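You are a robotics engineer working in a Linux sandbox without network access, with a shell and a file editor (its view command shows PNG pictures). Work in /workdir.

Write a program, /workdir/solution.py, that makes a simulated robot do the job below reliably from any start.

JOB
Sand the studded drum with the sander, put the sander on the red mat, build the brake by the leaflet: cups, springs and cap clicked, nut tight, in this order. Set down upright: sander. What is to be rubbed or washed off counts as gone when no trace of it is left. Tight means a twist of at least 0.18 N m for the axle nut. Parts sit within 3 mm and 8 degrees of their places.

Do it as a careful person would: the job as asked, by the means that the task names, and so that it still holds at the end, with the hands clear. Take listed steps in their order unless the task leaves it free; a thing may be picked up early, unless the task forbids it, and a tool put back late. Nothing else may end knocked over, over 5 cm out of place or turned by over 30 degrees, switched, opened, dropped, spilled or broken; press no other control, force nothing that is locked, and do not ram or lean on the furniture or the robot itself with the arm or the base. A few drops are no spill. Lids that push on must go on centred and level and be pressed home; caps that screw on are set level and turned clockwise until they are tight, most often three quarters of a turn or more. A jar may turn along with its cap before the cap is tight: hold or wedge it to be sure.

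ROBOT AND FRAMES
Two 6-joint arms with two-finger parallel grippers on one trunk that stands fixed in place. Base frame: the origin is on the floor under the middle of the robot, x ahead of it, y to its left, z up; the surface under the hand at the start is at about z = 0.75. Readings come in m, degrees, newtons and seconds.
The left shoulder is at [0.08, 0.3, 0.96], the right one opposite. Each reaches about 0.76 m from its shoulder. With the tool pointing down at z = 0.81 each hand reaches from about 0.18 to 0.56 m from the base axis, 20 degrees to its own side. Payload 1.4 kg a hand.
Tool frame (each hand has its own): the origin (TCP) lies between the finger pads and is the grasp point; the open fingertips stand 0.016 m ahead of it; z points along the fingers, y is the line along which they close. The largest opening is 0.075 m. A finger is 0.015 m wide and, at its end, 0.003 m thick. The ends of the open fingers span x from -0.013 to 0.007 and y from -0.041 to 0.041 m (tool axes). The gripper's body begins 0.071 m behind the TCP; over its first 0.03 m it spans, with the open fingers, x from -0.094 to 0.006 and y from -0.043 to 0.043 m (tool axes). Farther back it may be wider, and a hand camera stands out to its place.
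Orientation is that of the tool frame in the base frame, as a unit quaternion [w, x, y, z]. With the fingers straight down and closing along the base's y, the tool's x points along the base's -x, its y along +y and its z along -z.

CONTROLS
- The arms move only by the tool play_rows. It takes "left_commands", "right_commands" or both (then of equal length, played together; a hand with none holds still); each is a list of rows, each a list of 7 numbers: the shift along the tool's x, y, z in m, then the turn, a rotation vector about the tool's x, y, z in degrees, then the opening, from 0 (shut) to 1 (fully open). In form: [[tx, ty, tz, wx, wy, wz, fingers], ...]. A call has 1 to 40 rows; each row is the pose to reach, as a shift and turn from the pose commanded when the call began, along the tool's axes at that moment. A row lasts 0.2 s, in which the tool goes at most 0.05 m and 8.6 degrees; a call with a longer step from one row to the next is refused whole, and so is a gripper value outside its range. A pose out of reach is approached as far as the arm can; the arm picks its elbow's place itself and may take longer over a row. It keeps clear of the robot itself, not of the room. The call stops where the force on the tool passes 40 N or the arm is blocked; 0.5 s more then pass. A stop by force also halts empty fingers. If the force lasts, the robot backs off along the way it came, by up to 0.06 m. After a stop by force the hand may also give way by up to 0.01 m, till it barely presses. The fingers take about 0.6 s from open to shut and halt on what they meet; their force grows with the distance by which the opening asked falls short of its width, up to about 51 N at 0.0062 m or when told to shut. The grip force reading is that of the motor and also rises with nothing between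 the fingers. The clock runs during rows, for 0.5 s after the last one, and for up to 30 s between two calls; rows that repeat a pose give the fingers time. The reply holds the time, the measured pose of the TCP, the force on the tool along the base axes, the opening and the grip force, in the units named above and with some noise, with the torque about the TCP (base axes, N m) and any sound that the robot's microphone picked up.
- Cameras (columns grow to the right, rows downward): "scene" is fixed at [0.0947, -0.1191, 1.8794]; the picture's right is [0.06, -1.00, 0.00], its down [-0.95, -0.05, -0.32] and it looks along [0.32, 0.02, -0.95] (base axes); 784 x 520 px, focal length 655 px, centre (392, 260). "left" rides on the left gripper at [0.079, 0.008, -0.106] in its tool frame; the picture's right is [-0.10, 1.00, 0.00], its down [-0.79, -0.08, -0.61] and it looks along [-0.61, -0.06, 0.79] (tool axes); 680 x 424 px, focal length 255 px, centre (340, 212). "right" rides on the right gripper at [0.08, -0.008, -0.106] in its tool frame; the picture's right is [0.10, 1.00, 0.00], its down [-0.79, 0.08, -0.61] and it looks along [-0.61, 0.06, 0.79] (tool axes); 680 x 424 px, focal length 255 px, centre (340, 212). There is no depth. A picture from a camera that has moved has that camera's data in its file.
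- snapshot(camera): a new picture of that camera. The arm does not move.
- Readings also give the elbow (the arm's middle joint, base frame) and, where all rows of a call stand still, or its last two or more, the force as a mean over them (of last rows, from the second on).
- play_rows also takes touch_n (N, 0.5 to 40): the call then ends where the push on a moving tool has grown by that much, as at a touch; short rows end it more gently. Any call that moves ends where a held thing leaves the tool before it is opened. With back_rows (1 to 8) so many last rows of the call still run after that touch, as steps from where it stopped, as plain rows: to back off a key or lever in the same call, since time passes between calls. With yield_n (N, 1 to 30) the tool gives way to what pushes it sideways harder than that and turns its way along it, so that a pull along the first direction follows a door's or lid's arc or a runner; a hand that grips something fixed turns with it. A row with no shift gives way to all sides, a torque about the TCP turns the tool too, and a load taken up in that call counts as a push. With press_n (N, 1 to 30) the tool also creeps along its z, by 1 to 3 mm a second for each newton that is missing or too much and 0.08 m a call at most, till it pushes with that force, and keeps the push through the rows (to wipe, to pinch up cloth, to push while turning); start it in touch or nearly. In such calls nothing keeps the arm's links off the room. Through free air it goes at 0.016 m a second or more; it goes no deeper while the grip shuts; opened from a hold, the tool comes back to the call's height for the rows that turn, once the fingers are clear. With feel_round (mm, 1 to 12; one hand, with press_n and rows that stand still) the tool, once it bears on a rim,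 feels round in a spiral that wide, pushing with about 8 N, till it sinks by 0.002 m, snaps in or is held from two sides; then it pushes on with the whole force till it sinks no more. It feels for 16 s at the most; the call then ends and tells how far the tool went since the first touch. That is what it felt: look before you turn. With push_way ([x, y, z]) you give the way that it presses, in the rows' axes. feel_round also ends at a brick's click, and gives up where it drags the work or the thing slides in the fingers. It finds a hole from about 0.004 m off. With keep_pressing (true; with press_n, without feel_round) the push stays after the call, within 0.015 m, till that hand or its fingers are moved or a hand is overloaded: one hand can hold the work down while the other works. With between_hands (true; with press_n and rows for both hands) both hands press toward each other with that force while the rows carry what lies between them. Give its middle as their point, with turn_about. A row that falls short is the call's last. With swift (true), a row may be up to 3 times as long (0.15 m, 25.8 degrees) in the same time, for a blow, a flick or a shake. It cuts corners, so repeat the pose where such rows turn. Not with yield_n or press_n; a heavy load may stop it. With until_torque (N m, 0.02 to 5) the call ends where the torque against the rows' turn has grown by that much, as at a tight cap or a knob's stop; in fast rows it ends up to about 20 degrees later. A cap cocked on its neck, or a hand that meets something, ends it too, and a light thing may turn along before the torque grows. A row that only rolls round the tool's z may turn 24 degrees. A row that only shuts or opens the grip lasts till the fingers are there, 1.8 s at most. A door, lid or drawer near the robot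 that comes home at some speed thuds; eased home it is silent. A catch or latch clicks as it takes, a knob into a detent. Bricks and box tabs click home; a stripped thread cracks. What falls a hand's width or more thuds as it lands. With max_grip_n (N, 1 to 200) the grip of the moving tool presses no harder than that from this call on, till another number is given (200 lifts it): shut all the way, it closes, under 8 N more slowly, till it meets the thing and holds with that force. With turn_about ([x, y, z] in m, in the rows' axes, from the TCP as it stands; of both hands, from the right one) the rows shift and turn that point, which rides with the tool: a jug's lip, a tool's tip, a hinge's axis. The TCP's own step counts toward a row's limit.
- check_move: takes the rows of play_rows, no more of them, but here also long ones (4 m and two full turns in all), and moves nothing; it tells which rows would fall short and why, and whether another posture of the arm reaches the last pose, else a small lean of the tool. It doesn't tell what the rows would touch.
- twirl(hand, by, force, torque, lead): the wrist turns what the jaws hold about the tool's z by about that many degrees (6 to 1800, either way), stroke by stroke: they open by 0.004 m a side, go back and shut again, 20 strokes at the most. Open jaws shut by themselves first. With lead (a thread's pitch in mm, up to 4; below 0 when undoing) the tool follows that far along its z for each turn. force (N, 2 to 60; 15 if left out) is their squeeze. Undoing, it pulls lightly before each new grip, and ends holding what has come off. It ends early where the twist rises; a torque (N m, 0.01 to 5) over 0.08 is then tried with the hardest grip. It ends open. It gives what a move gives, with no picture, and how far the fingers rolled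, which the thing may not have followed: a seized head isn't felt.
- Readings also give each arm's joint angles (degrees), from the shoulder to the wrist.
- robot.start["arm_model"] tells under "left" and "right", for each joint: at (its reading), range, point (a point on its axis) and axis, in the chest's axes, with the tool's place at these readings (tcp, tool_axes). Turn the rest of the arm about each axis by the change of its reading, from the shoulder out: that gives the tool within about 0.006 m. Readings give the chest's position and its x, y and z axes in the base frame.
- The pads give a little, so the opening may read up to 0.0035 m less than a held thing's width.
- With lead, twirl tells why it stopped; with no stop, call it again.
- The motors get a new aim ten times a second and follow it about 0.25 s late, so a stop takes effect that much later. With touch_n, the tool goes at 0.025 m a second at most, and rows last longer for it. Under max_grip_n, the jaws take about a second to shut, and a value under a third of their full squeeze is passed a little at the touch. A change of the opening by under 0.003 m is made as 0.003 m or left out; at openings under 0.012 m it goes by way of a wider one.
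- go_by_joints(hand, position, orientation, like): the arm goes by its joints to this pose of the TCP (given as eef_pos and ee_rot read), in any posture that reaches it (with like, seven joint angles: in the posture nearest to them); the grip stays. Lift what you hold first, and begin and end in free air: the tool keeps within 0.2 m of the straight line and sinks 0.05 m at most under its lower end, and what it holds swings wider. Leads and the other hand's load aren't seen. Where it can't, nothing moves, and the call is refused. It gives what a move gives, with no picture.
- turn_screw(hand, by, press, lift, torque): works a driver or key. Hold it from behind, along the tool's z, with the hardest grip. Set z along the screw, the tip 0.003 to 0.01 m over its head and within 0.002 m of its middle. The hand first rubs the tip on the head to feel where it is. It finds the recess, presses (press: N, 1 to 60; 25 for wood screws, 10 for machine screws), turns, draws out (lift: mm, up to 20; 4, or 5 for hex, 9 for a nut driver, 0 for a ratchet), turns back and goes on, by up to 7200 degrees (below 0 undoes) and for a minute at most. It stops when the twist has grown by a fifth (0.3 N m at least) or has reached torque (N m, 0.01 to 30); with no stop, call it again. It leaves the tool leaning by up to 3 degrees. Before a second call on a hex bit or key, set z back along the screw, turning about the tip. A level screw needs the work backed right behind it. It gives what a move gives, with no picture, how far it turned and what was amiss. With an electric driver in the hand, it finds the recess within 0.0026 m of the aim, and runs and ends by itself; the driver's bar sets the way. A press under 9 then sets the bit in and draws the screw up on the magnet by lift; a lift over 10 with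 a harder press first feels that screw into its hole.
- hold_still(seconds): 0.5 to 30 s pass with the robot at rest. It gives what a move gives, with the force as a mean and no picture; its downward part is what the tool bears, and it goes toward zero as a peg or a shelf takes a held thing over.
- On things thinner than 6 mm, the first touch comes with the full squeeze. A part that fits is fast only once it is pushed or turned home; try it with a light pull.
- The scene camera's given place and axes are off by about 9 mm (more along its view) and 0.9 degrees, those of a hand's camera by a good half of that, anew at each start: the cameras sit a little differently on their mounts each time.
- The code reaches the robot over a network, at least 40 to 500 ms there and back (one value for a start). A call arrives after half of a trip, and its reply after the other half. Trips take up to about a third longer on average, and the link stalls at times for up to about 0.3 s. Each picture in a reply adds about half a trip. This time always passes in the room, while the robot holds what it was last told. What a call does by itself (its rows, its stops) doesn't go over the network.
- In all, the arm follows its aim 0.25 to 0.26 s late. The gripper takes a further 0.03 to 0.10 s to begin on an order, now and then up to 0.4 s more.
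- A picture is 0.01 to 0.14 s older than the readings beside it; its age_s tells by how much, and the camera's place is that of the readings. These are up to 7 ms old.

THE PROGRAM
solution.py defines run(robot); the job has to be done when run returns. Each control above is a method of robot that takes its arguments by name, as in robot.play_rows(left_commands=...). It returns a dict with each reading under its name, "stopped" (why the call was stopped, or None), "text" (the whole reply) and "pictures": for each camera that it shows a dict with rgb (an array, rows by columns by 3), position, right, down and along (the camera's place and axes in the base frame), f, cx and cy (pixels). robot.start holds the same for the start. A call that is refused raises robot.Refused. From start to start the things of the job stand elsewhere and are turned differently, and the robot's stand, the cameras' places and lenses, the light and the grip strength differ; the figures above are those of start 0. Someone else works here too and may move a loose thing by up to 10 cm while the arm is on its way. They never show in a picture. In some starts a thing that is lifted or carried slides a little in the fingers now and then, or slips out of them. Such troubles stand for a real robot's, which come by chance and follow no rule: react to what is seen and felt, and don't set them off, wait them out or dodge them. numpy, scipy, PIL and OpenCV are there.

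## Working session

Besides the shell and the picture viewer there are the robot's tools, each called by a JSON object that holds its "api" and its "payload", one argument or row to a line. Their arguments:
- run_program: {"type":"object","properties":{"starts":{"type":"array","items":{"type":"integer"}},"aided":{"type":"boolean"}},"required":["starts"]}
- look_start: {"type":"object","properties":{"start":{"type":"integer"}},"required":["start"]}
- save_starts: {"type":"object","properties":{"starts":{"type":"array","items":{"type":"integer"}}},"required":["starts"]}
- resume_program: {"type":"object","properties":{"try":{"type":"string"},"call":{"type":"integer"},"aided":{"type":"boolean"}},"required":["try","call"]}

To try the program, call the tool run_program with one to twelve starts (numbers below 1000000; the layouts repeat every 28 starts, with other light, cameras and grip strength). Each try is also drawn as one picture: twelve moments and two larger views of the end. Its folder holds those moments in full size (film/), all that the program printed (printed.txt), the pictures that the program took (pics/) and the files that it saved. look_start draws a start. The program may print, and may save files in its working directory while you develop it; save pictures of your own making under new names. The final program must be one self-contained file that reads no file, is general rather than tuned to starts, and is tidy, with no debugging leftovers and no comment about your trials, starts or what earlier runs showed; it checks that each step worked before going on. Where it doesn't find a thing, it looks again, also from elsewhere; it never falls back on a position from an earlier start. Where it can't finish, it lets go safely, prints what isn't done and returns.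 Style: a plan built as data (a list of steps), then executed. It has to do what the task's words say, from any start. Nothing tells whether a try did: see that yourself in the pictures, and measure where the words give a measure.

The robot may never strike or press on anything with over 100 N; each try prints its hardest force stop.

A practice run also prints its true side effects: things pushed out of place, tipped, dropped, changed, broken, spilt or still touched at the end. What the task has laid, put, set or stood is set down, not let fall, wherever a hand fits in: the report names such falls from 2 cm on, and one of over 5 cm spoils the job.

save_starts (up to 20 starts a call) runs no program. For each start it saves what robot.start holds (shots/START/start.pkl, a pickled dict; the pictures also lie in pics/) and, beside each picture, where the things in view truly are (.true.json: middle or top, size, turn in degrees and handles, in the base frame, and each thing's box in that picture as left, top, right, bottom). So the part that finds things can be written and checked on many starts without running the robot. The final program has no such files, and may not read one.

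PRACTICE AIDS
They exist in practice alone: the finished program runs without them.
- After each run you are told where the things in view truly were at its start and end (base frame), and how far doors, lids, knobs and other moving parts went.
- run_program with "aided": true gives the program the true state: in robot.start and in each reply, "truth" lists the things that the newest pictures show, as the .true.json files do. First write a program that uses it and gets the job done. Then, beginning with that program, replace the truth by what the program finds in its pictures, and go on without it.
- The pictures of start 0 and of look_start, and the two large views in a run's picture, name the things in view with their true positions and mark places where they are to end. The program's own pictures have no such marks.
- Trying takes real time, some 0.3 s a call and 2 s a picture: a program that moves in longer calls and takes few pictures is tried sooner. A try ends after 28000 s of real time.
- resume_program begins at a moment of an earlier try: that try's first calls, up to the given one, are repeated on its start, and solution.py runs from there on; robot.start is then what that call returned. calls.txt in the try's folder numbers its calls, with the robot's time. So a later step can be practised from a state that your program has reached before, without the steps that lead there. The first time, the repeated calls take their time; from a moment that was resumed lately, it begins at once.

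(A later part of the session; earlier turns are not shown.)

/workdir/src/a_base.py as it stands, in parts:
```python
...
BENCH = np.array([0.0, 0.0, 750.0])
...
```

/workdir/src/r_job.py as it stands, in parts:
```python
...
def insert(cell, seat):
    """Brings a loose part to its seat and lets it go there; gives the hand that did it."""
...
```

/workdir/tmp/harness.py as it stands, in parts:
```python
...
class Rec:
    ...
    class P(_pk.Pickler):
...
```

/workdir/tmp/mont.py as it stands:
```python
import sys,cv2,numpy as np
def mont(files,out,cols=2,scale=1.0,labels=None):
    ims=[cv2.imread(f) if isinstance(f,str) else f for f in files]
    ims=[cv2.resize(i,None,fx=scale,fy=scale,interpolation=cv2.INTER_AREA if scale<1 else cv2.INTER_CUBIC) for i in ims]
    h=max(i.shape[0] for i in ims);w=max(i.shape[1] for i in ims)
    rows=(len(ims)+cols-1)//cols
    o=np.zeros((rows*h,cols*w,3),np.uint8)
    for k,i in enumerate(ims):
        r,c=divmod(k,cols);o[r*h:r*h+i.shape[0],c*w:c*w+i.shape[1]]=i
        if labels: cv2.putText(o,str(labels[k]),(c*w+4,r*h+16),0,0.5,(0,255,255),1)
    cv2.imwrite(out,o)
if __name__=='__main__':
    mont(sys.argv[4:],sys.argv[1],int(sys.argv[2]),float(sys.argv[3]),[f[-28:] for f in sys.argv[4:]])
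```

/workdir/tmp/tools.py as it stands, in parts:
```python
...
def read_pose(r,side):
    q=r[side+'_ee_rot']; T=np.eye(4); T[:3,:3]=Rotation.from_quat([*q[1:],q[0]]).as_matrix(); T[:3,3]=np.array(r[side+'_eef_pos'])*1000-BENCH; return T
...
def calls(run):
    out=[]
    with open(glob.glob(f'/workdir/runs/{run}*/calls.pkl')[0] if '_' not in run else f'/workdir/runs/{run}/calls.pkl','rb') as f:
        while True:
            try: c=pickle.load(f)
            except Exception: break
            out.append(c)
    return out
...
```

View /workdir/tmp/m1.png

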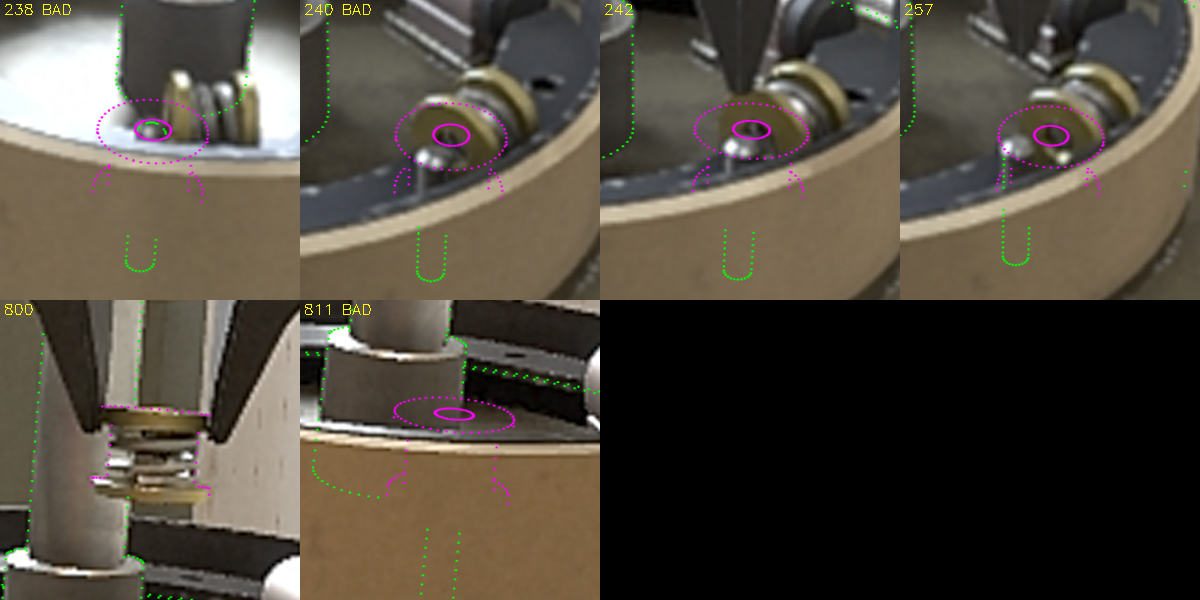

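```bash
cd /workdir; cat > tmp/tr.py <<'E'
import sys; sys.path.insert(0,'tmp')
from tools import *
run,a,b,side,name=sys.argv[1],int(sys.argv[2]),int(sys.argv[3]),sys.argv[4],sys.argv[5]; k=0
for n,kw,r in calls(run):
    if n in('overlay','view','start'): continue
    k+=1
    if a<=k<=b and isinstance(r,dict) and n!='snapshot':
        c=kw.get(side+'_commands'); P=read_pose(r,side)
        print(k,n[:4],len(c) if c else '',(P[:3,:3]@c[-1][:3]*1000).round(1) if c else '',P[:3,3].round(1),np.delete(r[side+'_joint angles'],2).round(1),round(r[side+'_opening']*1000,1),[((np.array(t['centre'])*1000-BENCH).round().astype(int).tolist(),t['tilt']) for t in r.get('truth') or [] if name in t['name'] and np.linalg.norm(np.array(t['centre'])*1000-BENCH-P[:3,3])<60])
E
python tmp/tr.py 060_start4 799 809 right cup | sed 's/  */ /g'; python tmp/tr.py 060_start23 225 237 right cup | sed 's/  */ /g'; for r in 059_0 060_1 060_24; do tmp/lg $r 0 2000 "route cup|sink|HEARD|STEP [678]" | awk '/STEP 6/{f=1} /STEP 8/{f=0} f' | grep -v "route cup [0-9.]* [0-9]* .*@.*@.*@" | cut -c1-120 | head -14; done
```

```text
799 play 19 [ 11.4 125.5 22.4] [587.1 63.1 129.4] [ 27. 57.9 57.6 14.1 52.5 -28.3] 15.2 [([596, 65, 96], 2)]
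801 play 2 [ 2.5 -0.8 5.1] [586. 60.7 105.8] [ 26.5 58. 64.7 4.4 51.5 -27.1] 15.2 [([595, 64, 70], 5)]
803 play 1 [-0.5 -0.2 2.4] [585. 59.8 110.7] [ 26.1 57.1 66.9 1.3 50.1 -25.9] 15.2 [([595, 64, 75], 7)]
804 play 1 [0.5 8.1 7. ] [586.5 64.4 117.6] [ 26.5 56.8 66.3 1.2 50.1 -26.6] 15.2 [([599, 66, 83], 8)]
805 play 1 [ -8.9 -0.5 -17.7] [582.3 67.1 112.8] [ 26.9 57. 66.7 1. 50.1 -26.5] 15.2 [([595, 68, 79], 8)]
806 play 1 [ 5.6 -4.2 8.8] [583.2 64.2 112.5] [ 26.6 56.9 66.9 1.3 50.1 -26.6] 15.2 [([594, 67, 78], 8)]
807 play 5 [-12.7 -12.9 -54.9] [585. 63.9 107.3] [ 26.5 57.4 67.6 -0.6 50.3 -26.1] 15.2 [([596, 68, 77], 8)]
808 play 1 [ 8.5 6.9 31.5] [586.3 64.6 111. ] [ 26.4 57.2 67.6 -1.2 50.1 -25.8] 15.2 [([598, 68, 78], 8)]
809 play 1 [0. 0. 0.] [586.4 63. 109. ] [ 26.3 57.3 67.7 -1.3 50.1 -25.8] 20.1 []
225 play 29 [ 170.4 -281.4 43.4] [492. 62.9 108.4] [ 33.5 52.7 61. 38.9 56.1 -51.5] 15.3 [([492, 57, 83], 2)]
227 play 1 [ 4.5 9. 29. ] [493.2 65.9 116.9] [ 33.5 52. 60.9 38.6 55.5 -51.3] 15.3 [([494, 61, 90], 1)]
228 play 1 [0.4 0.5 1.9] [498.2 69.7 128.2] [ 33.6 51.3 60.2 37.9 55.6 -51.1] 15.3 [([500, 65, 101], 1)]
229 play 3 [ -7.5 -5.2 -39.3] [495.3 70.1 113.6] [ 33.7 52. 62.2 35.8 55.6 -50.9] 15.3 [([497, 65, 88], 0)]
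231 play 1 [ 2.2 -2.8 -3.1] [494.3 68.5 105.4] [ 33.5 52.1 64. 33.9 54.9 -50.9] 15.3 [([494, 65, 80], 0)]
232 play 1 [ 3. -3.9 6. ] [495.6 66.5 104.1] [ 33.3 52. 64.4 33.6 55.2 -51. ] 15.3 [([495, 64, 78], 0)]
233 play 1 [-0.9 5.9 6.9] [493.8 68.9 105.8] [ 33.7 52. 64. 34.1 55.3 -50.9] 15.3 [([495, 64, 80], 0)]
234 play 5 [-12.9 -10.4 -40.9] [494.7 68.9 100.3] [ 33.7 52.3 64.8 32.6 55.5 -50.8] 15.3 [([497, 64, 76], 1)]
235 play 1 [ 8.6 8.9 23.1] [495.2 70.1 101.7] [ 33.7 52.2 64.8 32.4 55.5 -50.8] 15.3 [([497, 65, 76], 1)]
236 play 1 [0. 0. 0.] [496.1 70.4 101.6] [ 33.7 52.2 64.8 32.1 55.5 -50.8] 20.4 [([503, 65, 70], 80)]
237 play 4 [ 2.5 3. 64.3] [498.1 69.6 144.8] [ 33.5 50. 59.1 39.6 55.5 -50.9] 20.4 []
[326] STEP 6 click the right cup on t 723.5 cpu 47.1
[326] route cup 4.5 155 r27@[340 337 0]:1.5 r27@[548 -31 62]:2.9
[343] route cup 2.7 119 r0@[340 335 27]:0.0 r0@[548 -31 62]:2.7
[349] sink [0 0.] 3.0 [-0.4 -0 0.4] [0 -0.2 0.1] [0.2 0.9 4.3] T[545,-36,68]/-97/1 
[362] HEARD snap
[365] STEP 7 click the left cup on t 731.4 cpu 50.6
[365] route cup 3.3 128 l13@[316 409 0]:1.2 l13@[547 82 62]:2.1
[388] route cup 2.5 124 l13@[481 178 0]:0.4 l13@[547 82 62]:2.1
[406] route cup 2.6 130 l13@[422 192 0]:0.4 l13@[547 82 62]:2.2
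[422] route cup 2.6 130 l13@[393 116 0]:0.4 l13@[547 82 62]:2.2
[438] route cup 3.4 161 l12@[393 115 0]:0.4 l12@[547 82 62]:3.0
[446] route cup 2.7 122 l0@[396 115 38]:0.0 l0@[547 82 62]:2.7
[456] sink [0 0.] 3.0 [-0.6 0.9 6.9] [0 -0.1 0.1] [2.7 -0.3 7.5] T[544,79,76]/-148/1 
[457] sink [0 0.] 3.0 [-0.7 0.6 6.5] [-0.1 -0.3 -0.1] [2 0.2 8.8] T[544,79,76]/-148/1 
[321] STEP 6 click the right cup on t 779.3 cpu 60.9
[340] route cup 3.8 170 r35@[378 193 0]:0.9 r35@[544 14 61]:2.9
[351] route cup 2.9 111 r1@[378 195 38]:0.0 r1@[544 14 61]:2.9
[362] sink [0 0.] 3.0 [0 0.4 0.7] [0.1 -0.2 0.1] [2.1 0.2 6 ] T[545,14,68]/93/1 
[378] HEARD snap
[381] STEP 7 click the left cup on t 814.8 cpu 69.2
[381] route cup 3.0 123 l19@[309 487 0]:0.7 l19@[544 127 61]:2.4
[398] route cup 2.9 110 l19@[503 300 0]:0.4 l19@[544 127 61]:2.5
[417] route cup 2.9 112 l19@[480 298 0]:0.4 l19@[544 127 61]:2.5
[436] route cup 2.8 111 l19@[482 299 0]:0.4 l19@[544 127 61]:2.5
[446] route cup 3.4 123 l1@[487 298 39]:0.0 l1@[544 127 61]:3.4
[457] sink [0 0.] 3.0 [1.2 -0.1 8.5] [-0.1 -0.4 0.2] [1.5 -1.3 8.8] T[547,126,76]/-167/12 
[458] sink [0 0.] 3.0 [0.9 -0.1 8.5] [-0.1 -0.6 0.1] [1.9 -0.7 8.8] T[547,126,76]/-167/12 
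[464] sink [-0.5 0.5] 3.0 [-1.3 0.8 8.2] [-0 -0.2 -0 ] [-7 2.9 5.7] T[545,127,77]/-168/12 
[486] STEP 6 click the right cup on t 1210.5 cpu 132.2
[486] route cup 5.2 206 l32@[376 442 0]:0.9 l32@[544 14 62]:4.3
[510] route cup 4.1 195 r34@[437 -76 0]:0.9 r34@[544 14 62]:3.2
[531] route cup 4.0 188 r34@[438 -75 0]:0.9 r34@[544 14 62]:3.1
[541] route cup 3.6 127 r1@[439 -75 35]:0.0 r1@[544 14 62]:3.6
[547] sink [0 0.] 3.0 [3.2 2.1 8.2] [0.6 -0.6 -0.2] [1.8 0.3 7.7] T[548,18,76]/-149/1 
```

```bash
cd /workdir; wc -l src/*.py; ls runs | tail -20; cat tmp/b; cat tmp/e
```

```text
   125 src/a_base.py
   138 src/b_shape.py
   144 src/c_fit.py
    71 src/d_kin.py
    41 src/dev0.py
    25 src/dev1.py
   139 src/e_belief.py
    65 src/f_parts.py
   287 src/g_hand.py
   158 src/h_room.py
   127 src/i_kinds.py
   127 src/j_cell.py
   146 src/k_route.py
   278 src/l_moves.py
   104 src/m_sand.py
   263 src/n_drum.py
    79 src/o_nut.py
   150 src/p_find.py
   150 src/q_survey.py
   232 src/r_job.py
  2849 total
057_start26
057_start4
057_start5
057_start8
057_start9
058_start10
058_start13
058_start4
059_start0
059_start23
059_start24
059_start5
060_start1
060_start16
060_start2
060_start23
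060_start24
060_start4
060_start5
060_start7
#!/bin/bash
# tmp/b upto [run n]
cd /workdir; if [ -n "$2" ]; then R="('$2',$3)"; else R=None; fi; echo "UPTO=$1; RESUME=$R" > tmp/par.py; tmp/build.sh tmp/run17.py tmp/par.py; python -c "import ast;ast.parse(open('solution.py').read())"
#!/bin/bash
cd /workdir; export OMP_NUM_THREADS=1; (echo "import sys; sys.path.insert(0,'/workdir/tmp')"; echo "from ed import *"; cat) | python -
```

```bash
cd /workdir; cat src/a_base.py src/b_shape.py src/c_fit.py
```

```text
import contextlib
import functools
import itertools
from dataclasses import dataclass, replace

import cv2
import numpy as np
from scipy import ndimage
from scipy.optimize import least_squares, linear_sum_assignment
from scipy.spatial import Delaunay, cKDTree
from scipy.spatial.transform import Rotation

# ---------------------------------------------------------------------------------------------
# Poses. Lengths are in mm, angles in degrees; z = 0 is the bench top.
# ---------------------------------------------------------------------------------------------

BENCH = np.array([0.0, 0.0, 750.0])
UP = np.array([0.0, 0.0, 1.0])


def unit(v):
    v = np.asarray(v, float)
    return v / np.maximum(np.linalg.norm(v, axis=-1, keepdims=True), 1e-12)


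def shift(x=0.0, y=0.0, z=0.0):
    pose = np.eye(4)
    pose[:3, 3] = x, y, z
    return pose


def turn(rotvec):
    pose = np.eye(4)
    pose[:3, :3] = Rotation.from_rotvec(rotvec, degrees=True).as_matrix()
    return pose


def _axis_turn(i, j, angle):
    angle = np.radians(angle)
    pose = np.zeros(angle.shape + (4, 4)) + np.eye(4)
    pose[..., i, i] = pose[..., j, j] = np.cos(angle)
    pose[..., j, i] = np.sin(angle)
    pose[..., i, j] = -pose[..., j, i]
    return pose


def rx(angle):
    return _axis_turn(1, 2, angle)


def ry(angle):
    return _axis_turn(2, 0, angle)


def rz(angle):
    return _axis_turn(0, 1, angle)


def inv(pose):
    out = np.eye(4)
    out[:3, :3] = pose[:3, :3].T
    out[:3, 3] = -pose[:3, :3].T @ pose[:3, 3]
    return out


def apply(pose, points):
    """Points moved by a pose, or one list of points by each of many poses."""
    place = pose[:3, 3] if pose.ndim == 2 else pose[..., None, :3, 3]
    return np.asarray(points, float) @ np.swapaxes(pose[..., :3, :3], -1, -2) + place


def step_pose(step):
    """The pose made of a shift (first three numbers) and a rotation vector (last three)."""
    pose = turn(step[3:])
    pose[:3, 3] = step[:3]
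    return pose


def pose_step(pose):
    return np.r_[pose[:3, 3], Rotation.from_matrix(pose[:3, :3]).as_rotvec(degrees=True)]


def adjoint(pose):
    """Maps a small step of a frame, in its own axes, to the same motion in the outer axes."""
    out = np.zeros((6, 6))
    out[:3, :3] = out[3:, 3:] = pose[:3, :3]
    out[:3, 3:] = np.radians(np.cross(pose[:3, 3], pose[:3, :3].T).T)
    return out


def angle_of(x, y):
    return np.degrees(np.arctan2(y, x))


def heading(v):
    return float(angle_of(v[0], v[1]))


def wrap(angle, period=360.0):
    return (angle + period / 2) % period - period / 2


def lean(pose):
    """The angle between a pose's z and the vertical."""
    return float(np.degrees(np.arccos(np.clip(pose[2, 2], -1, 1))))


def along(start, end):
    """A pose at one point whose z points at another."""
    way = unit(np.subtract(end, start))
    return shift(*start) @ rz(heading(way)) @ ry(np.degrees(np.arccos(way[2])))


def arc(radius, first, last, count, centre=(0.0, 0.0)):
    angles = np.radians(np.linspace(first, last, count))
    return np.c_[np.cos(angles), np.sin(angles)] * radius + centre


def ring(radius, count=16, centre=(0.0, 0.0)):
    return arc(radius, 0, 360, count + 1, centre)[:-1]


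def box(x0, x1, y0, y1):
    return np.array([[x0, y0], [x1, y0], [x1, y1], [x0, y1]], float)


# ---------------------------------------------------------------------------------------------
# Shapes: triangles that hide things, and sampled edges that can be matched to a picture.
# ---------------------------------------------------------------------------------------------


GREY = (-0.8, -0.4, 1.2)
BLACK = (-0.8, -0.4, 0.8)
OLIVE = (-1.8, 2.1, -0.2)
GOLD = (-0.8, 1.8, -1.0)
BRASS = (-0.7, 1.4, -0.3)
STEEL = (-1.0, 0.3, 1.0)
RED = (0.7, -0.9, 0.1)
YELLOW = (0.2, 0.7, -0.9)
RUST = (0.8, 0.0, -1.0)
CREAM = (0.1, 0.4, 0.0)
PALE = (0.3, 0.3, -0.1)
WHITE = (0.1, 0.2, 0.4)


@dataclass
class Shape:
    faces: np.ndarray     # triangles
    points: np.ndarray    # samples on the edges
    tangents: np.ndarray
    normals: np.ndarray   # of the two faces that meet at each sample
    marks: np.ndarray     # matched 0: never, 1: as an outline, 2: also as a crease, 3: as the edge of a bright top
    cues: np.ndarray      # the mix of red, green and blue that is higher inside the outline

    def __add__(self, other):
        return Shape(*(np.concatenate(pair) for pair in zip(vars(self).values(), vars(other).values())))

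    def placed(self, pose):
        spin = pose[:3, :3].T
        return Shape(apply(pose, self.faces), apply(pose, self.points), self.tangents @ spin,
                     self.normals @ spin, self.marks, self.cues)

    def edges(self, eye):
        """Which samples are on an edge that shows from the eye, if nothing hides them."""
        facing = np.einsum("nkj,nj->nk", self.normals, eye - self.points) > 0
        return np.flatnonzero(np.where(self.marks >= 2, facing.any(1), facing[:, 0] != facing[:, 1]))


def build_shape(faces, edges, cue, spacing):
    """edges: rows of (start, end, normal, normal, mark)."""
    points, tangents, normals, marks = [], [], [], []
    for start, end, first, second, mark in edges:
        if mark:
            count = max(1, round(np.linalg.norm(end - start) / spacing))
            points += list(start + np.outer((np.arange(count) + 0.5) / count, end - start))
            tangents += [end - start] * count
            normals += [[first, second]] * count
            marks += [mark] * count
    return Shape(np.reshape(faces, (-1, 3, 3)), np.reshape(points, (-1, 3)), unit(np.reshape(tangents, (-1, 3))),
                 np.reshape(normals, (-1, 2, 3)), np.array(marks), np.tile(cue, (len(marks), 1)))


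def lathe(profile, cue, count=48, spacing=2.0):
    """A turned body. profile: (radius, height, mark) with the material on the left of the way."""
    plan = np.array([p[:2] for p in profile], float)
    marks = [p[2] for p in profile]
    along = unit(np.diff(plan, axis=0))
    outward = np.c_[along[:, 1], -along[:, 0]]

    def spun(rows, angles):
        return np.stack(np.broadcast_arrays(np.outer(rows[:, 0], np.cos(angles)),
                                            np.outer(rows[:, 0], np.sin(angles)), rows[:, 1:]), -1)

    angles = np.linspace(0, 2 * np.pi, count + 1)
    grid = spun(plan, angles)
    normal = spun(outward, angles + np.pi / count)
    edges = []
    for i, j in itertools.product(range(len(plan)), range(count)):
        if plan[i, 0] > 0:
            edges.append((grid[i, j], grid[i, j + 1], normal[max(i - 1, 0), j],
                          normal[min(i, len(along) - 1), j], marks[i]))
        if i < len(along) and along[i, 1] > 0.3 and abs(plan[i + 1, 1] - plan[i, 1]) > 1.5:
            edges.append((grid[i, j], grid[i + 1, j], normal[i, j - 1 if j else count - 1], normal[i, j], 1))
    coarse = grid[:, ::count // (12 if plan[:, 0].max() < 15 else 24)]
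    a, b, c, d = coarse[:-1, :-1], coarse[:-1, 1:], coarse[1:, 1:], coarse[1:, :-1]
    return build_shape(np.stack([np.stack([a, b, c], -2), np.stack([a, c, d], -2)]), edges, cue, spacing)


def prism(outline, low, high, cue, holes=(), marks=(2, 2), spacing=2.0):
    """An upright prism over a counter-clockwise outline; marks: of its lower and upper edges."""
    outline = np.asarray(outline, float)
    faces, edges = [], []
    for loop in [outline] + [np.asarray(hole, float)[::-1] for hole in holes]:
        below, above = (np.c_[loop, np.full(len(loop), z)] for z in (low, high))
        sides = np.cross(unit(np.roll(below, -1, 0) - below), UP)
        for j in range(len(loop)):
            k = (j + 1) % len(loop)
            sharp = sides[j] @ sides[j - 1] < 0.7
            edges += [(below[j], below[k], sides[j], -UP, marks[0]), (above[j], above[k], sides[j], UP, marks[1]),
                      (below[j], above[j], sides[j], sides[j - 1], (2 if sharp else 1) * (high - low > 4))]
            faces += [[below[j], below[k], above[k]], [below[j], above[k], above[j]]]
    for corners in outline[Delaunay(outline).simplices]:
        if cv2.pointPolygonTest(outline.astype(np.float32), tuple(corners.mean(0)), False) > 0:
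            faces += [np.c_[corners, np.full(3, high)], np.c_[corners[::-1], np.full(3, low)]]
    return build_shape(faces, edges, cue, spacing)


def loft(sections, cue, marks=(1, 1, 1, 1), ends=(1, 1), spacing=2.0):
    """A body through counter-clockwise sections, lowest first; marks: of the edges along it."""
    grid = np.asarray(sections, float)
    a, b, c, d = grid[:-1], np.roll(grid[:-1], -1, 1), np.roll(grid[1:], -1, 1), grid[1:]
    normal = unit(np.cross(c - a, d - b))
    caps = [unit(np.cross(end[1] - end[0], end[2] - end[1])) for end in (grid[0, ::-1], grid[-1])]
    faces = list(np.stack([np.stack([a, b, c], -2), np.stack([a, c, d], -2)]).reshape(-1, 3, 3))
    edges = []
    for j in range(grid.shape[1]):
        edges += [(a[i, j], d[i, j], normal[i, j], normal[i, j - 1], marks[j]) for i in range(len(a))]
        edges += [(a[0, j], b[0, j], normal[0, j], caps[0], ends[0]),
                  (d[-1, j], c[-1, j], normal[-1, j], caps[1], ends[1])]
        if j >= 2:
            faces += [grid[0, [0, j, j - 1]], grid[-1, [0, j - 1, j]]]
    return build_shape(faces, edges, cue, spacing)



def rod(start, end, radius, cue):
    length = np.linalg.norm(np.subtract(end, start))
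    return lathe([(0, 0, 0), (radius, 0, 0), (radius, length, 0), (0, length, 0)], cue, 24, 1.5).placed(along(start, end))


def pin(radius, low, high, bevel, cue):
    return lathe([(0, low, 0), (radius, low, 1), (radius, high - bevel, 1), (radius - bevel, high, 1), (0, high, 0)],
                 cue, 24, 1.2)


def unmatched(shape):
    """The shape as something that only hides and stands in the way."""
    return Shape(shape.faces, *(values[:0] for values in list(vars(shape).values())[1:]))


def joined(*shapes):
    return functools.reduce(Shape.__add__, shapes)


# ---------------------------------------------------------------------------------------------
# Pictures, and the matching of shapes to the edges in them.
# ---------------------------------------------------------------------------------------------

NO_FACES = np.zeros((0, 3, 3))
SPREADS = (5, 3, 2, 1.3, 0.9, 0.7)   # pixels within which edges are sought, round by round


class Picture:
    """A picture with its lens; `told` is the camera's pose as the robot gives it."""

    def __init__(self, data):
        self.rgb = np.ascontiguousarray(data["rgb"])
        self.smooth = cv2.GaussianBlur(self.rgb.astype(np.float32), (0, 0), 0.6)
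        self.focal, self.centre = data["f"], np.array([data["cx"] - 0.5, data["cy"] - 0.5])
        self.size = np.array(self.rgb.shape[1::-1])
        self.told = np.eye(4)
        self.told[:3, :3] = Rotation.from_matrix(np.c_[data["right"], data["down"], data["along"]]).as_matrix()
        self.told[:3, 3] = np.array(data["position"]) * 1000 - BENCH
        self.blind = np.zeros(self.rgb.shape[:2], np.uint8)

    def project(self, points):
        """Pixels of points that are given in the camera's frame."""
        return points[..., :2] / np.maximum(points[..., 2:], 1.0) * self.focal + self.centre

    def rays(self, pixels):
        flat = (np.asarray(pixels, float) - self.centre) / self.focal
        return np.concatenate([flat, np.ones_like(flat[..., :1])], -1)

    def open_at(self, pixels, margin=3):
        inside = (pixels > margin).all(-1) & (pixels < self.size - 1 - margin).all(-1)
        column, row = np.moveaxis(np.clip(np.round(pixels), 0, self.size - 1).astype(int), -1, 0)
        return inside & (self.blind[row, column] == 0)

    def shows(self, points):
        return (points[..., 2] > 20) & self.open_at(self.project(points))

    def sample(self, pixels, image=None):
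        grid = np.asarray(pixels, np.float32)
        return cv2.remap(self.smooth if image is None else image, grid[..., 0], grid[..., 1],
                         cv2.INTER_LINEAR, borderMode=cv2.BORDER_REPLICATE)


def hidden(points, faces, slack=2.0):
    """Which points lie behind one of the triangles; all in the camera's frame."""
    out = np.zeros(len(points), bool)
    if not len(points):
        return out
    spots = points[:, :2] / np.maximum(points[:, 2:], 1)
    corners = (faces[..., :2] / np.maximum(faces[..., 2:], 1)).transpose(1, 0, 2)
    faces = faces[((np.minimum.reduce(corners) < spots.max(0)) & (np.maximum.reduce(corners) > spots.min(0))).all(1)]
    normal = np.cross(faces[:, 1] - faces[:, 0], faces[:, 2] - faces[:, 0])
    offset = np.einsum("ij,ij->i", normal, faces[:, 0])
    front = offset < -1e-6
    faces, normal, offset = faces[front], normal[front], offset[front]
    rays = unit(points).astype(np.float32)
    walls = unit(np.cross(faces, np.roll(faces, -1, 1))).astype(np.float32)
    i, j = np.nonzero((rays @ walls[:, 0].T <= 1e-7) & (rays @ walls[:, 1].T <= 1e-7) & (rays @ walls[:, 2].T <= 1e-7))
    depth = offset[j] / np.minimum(np.einsum("ij,ij->i", rays[i], normal[j]), -1e-9)
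    out[i[depth < np.linalg.norm(points[i], axis=1) - slack]] = True
    return out


class Outline:
    """The edge samples of a shape that a picture shows. pose: the shape in the camera's frame."""

    def __init__(self, picture, shape, pose, others=NO_FACES):
        index = shape.edges(inv(pose)[:3, 3])
        index = index[picture.shows(apply(pose, shape.points[index]))]
        index = index[~hidden(apply(pose, shape.points[index]), apply(pose, shape.faces), 2.5)]
        points = apply(pose, shape.points[index])
        pixels = picture.project(points)
        along = picture.project(points + 0.1 * shape.tangents[index] @ pose[:3, :3].T) - pixels
        keep = np.linalg.norm(along, axis=1) * points[:, 2] > 0.02 * picture.focal
        along = unit(along)
        across = along[:, ::-1] * [1, -1]
        beside = picture.rays(pixels + np.multiply.outer([-1.5, 1.5], across)) * points[:, 2:]
        keep &= ~hidden(beside.reshape(-1, 3), others).reshape(2, -1).any(0)
        self.picture, self.index = picture, index[keep]
        self.points, self.pixels = shape.points[self.index], pixels[keep]
        self.along, self.across = along[keep], across[keep]
        rays, normals = picture.rays(self.pixels), shape.normals[self.index]
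        bright = shape.marks[self.index] == 3
        self.crease = (np.einsum("nkj,nj->nk", normals, rays @ pose[:3, :3]) < 0).all(1) & ~bright
        away = normals.sum(1) * np.where(bright[:, None], [1, 1, 0], 1) @ pose[:3, :3].T
        plane = np.cross(rays, np.c_[self.along, np.zeros(len(rays))])
        outward = np.sign(np.einsum("ij,ij->i", plane, away) * np.einsum("ij,ij->i", plane[:, :2], self.across))
        cues = shape.cues[self.index]
        self.cues = np.where(bright[:, None], PALE + cues / 2, cues) * outward[:, None]
        self.swell = outward * ~self.crease

    def contrast(self, change):
        """How much each change of colour across a sample looks like that sample's edge."""
        signed = np.maximum(np.einsum("nsc,nc->ns", change, self.cues), 0)
        plain = np.abs(change.mean(2))
        tint = np.linalg.norm(change - change.mean(2, keepdims=True), axis=2)
        return np.where(self.crease[:, None], 0.35 * plain + 0.7 * tint, signed + 0.1 * plain)

    def search(self, reach):
        """Finds the picture's edges within reach across each sample."""
        steps = np.arange(-reach - 1.0, reach + 1.01, 0.5)
        self.offsets = self.strengths = np.zeros((0, 1))
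        if len(self.index):
            line = self.pixels[:, None] + steps[:, None] * self.across[:, None]
            profile = sum(self.picture.sample(line + k * self.along[:, None]) for k in (-1.2, 0, 1.2)) / 3
            slope = self.contrast((profile[:, :-2] - profile[:, 2:]) * 120 / (profile.mean((1, 2), keepdims=True) + 20))
            before, peak, after = slope[:, :-2], slope[:, 1:-1], slope[:, 2:]
            crest = (peak > before) & (peak >= after) & (peak > 2)
            self.offsets = steps[2:-2] + 0.25 * (before - after) / np.minimum(before - 2 * peak + after, -1e-6) * crest
            self.strengths = crest * peak / (peak + 8) * 2 * peak / (slope.max(1, keepdims=True) + peak + 1e-6)
        return self

    def gaps(self, pose, points=None):
        moved = self.picture.project(apply(pose, self.points if points is None else points))
        return np.einsum("ij,ij->i", moved - self.pixels, self.across)

    def targets(self, gaps, spread):
        """For each sample the offset that it is drawn to, and how much it counts."""
        belief = self.strengths * np.exp(-0.5 * ((self.offsets - gaps[:, None]) / spread) ** 2)
        total = belief.sum(1)
        return (belief * self.offsets).sum(1) / (total + 1e-12), total / (total + 0.15)

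    def slopes(self, pose):
        """The change of each gap with a small step of the shape in its own frame, and with blur."""
        seen = apply(pose, self.points)
        pull = np.c_[self.across, -np.einsum("ij,ij->i", self.across, seen[:, :2]) / seen[:, 2]]
        pull = pull * self.picture.focal / seen[:, 2:] @ pose[:3, :3]
        return np.c_[pull, np.radians(np.cross(self.points, pull)), self.swell]

    def slide(self, reach, stride=2.0):
        """The shift in pixels at which the whole outline fits best, and how well."""
        if not len(self.index):
            return np.zeros(2), 0.0
        steps = np.arange(-reach, reach + 0.1, stride)
        shifts = np.stack(np.meshgrid(steps, steps), -1).reshape(-1, 2)
        image = cv2.GaussianBlur(self.picture.smooth, (0, 0), stride * 0.5)
        at = self.pixels[:, None] + shifts
        inner, outer = (self.picture.sample(at + k * stride * self.across[:, None], image) for k in (-1, 1))
        slope = self.contrast((inner - outer) * 120 / ((inner + outer).mean(2, keepdims=True) / 2 + 20))
        scores = np.where(self.picture.open_at(at), slope / (slope + 15), 0.15).mean(0)
        return shifts[scores.argmax()], float(scores.max())
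```

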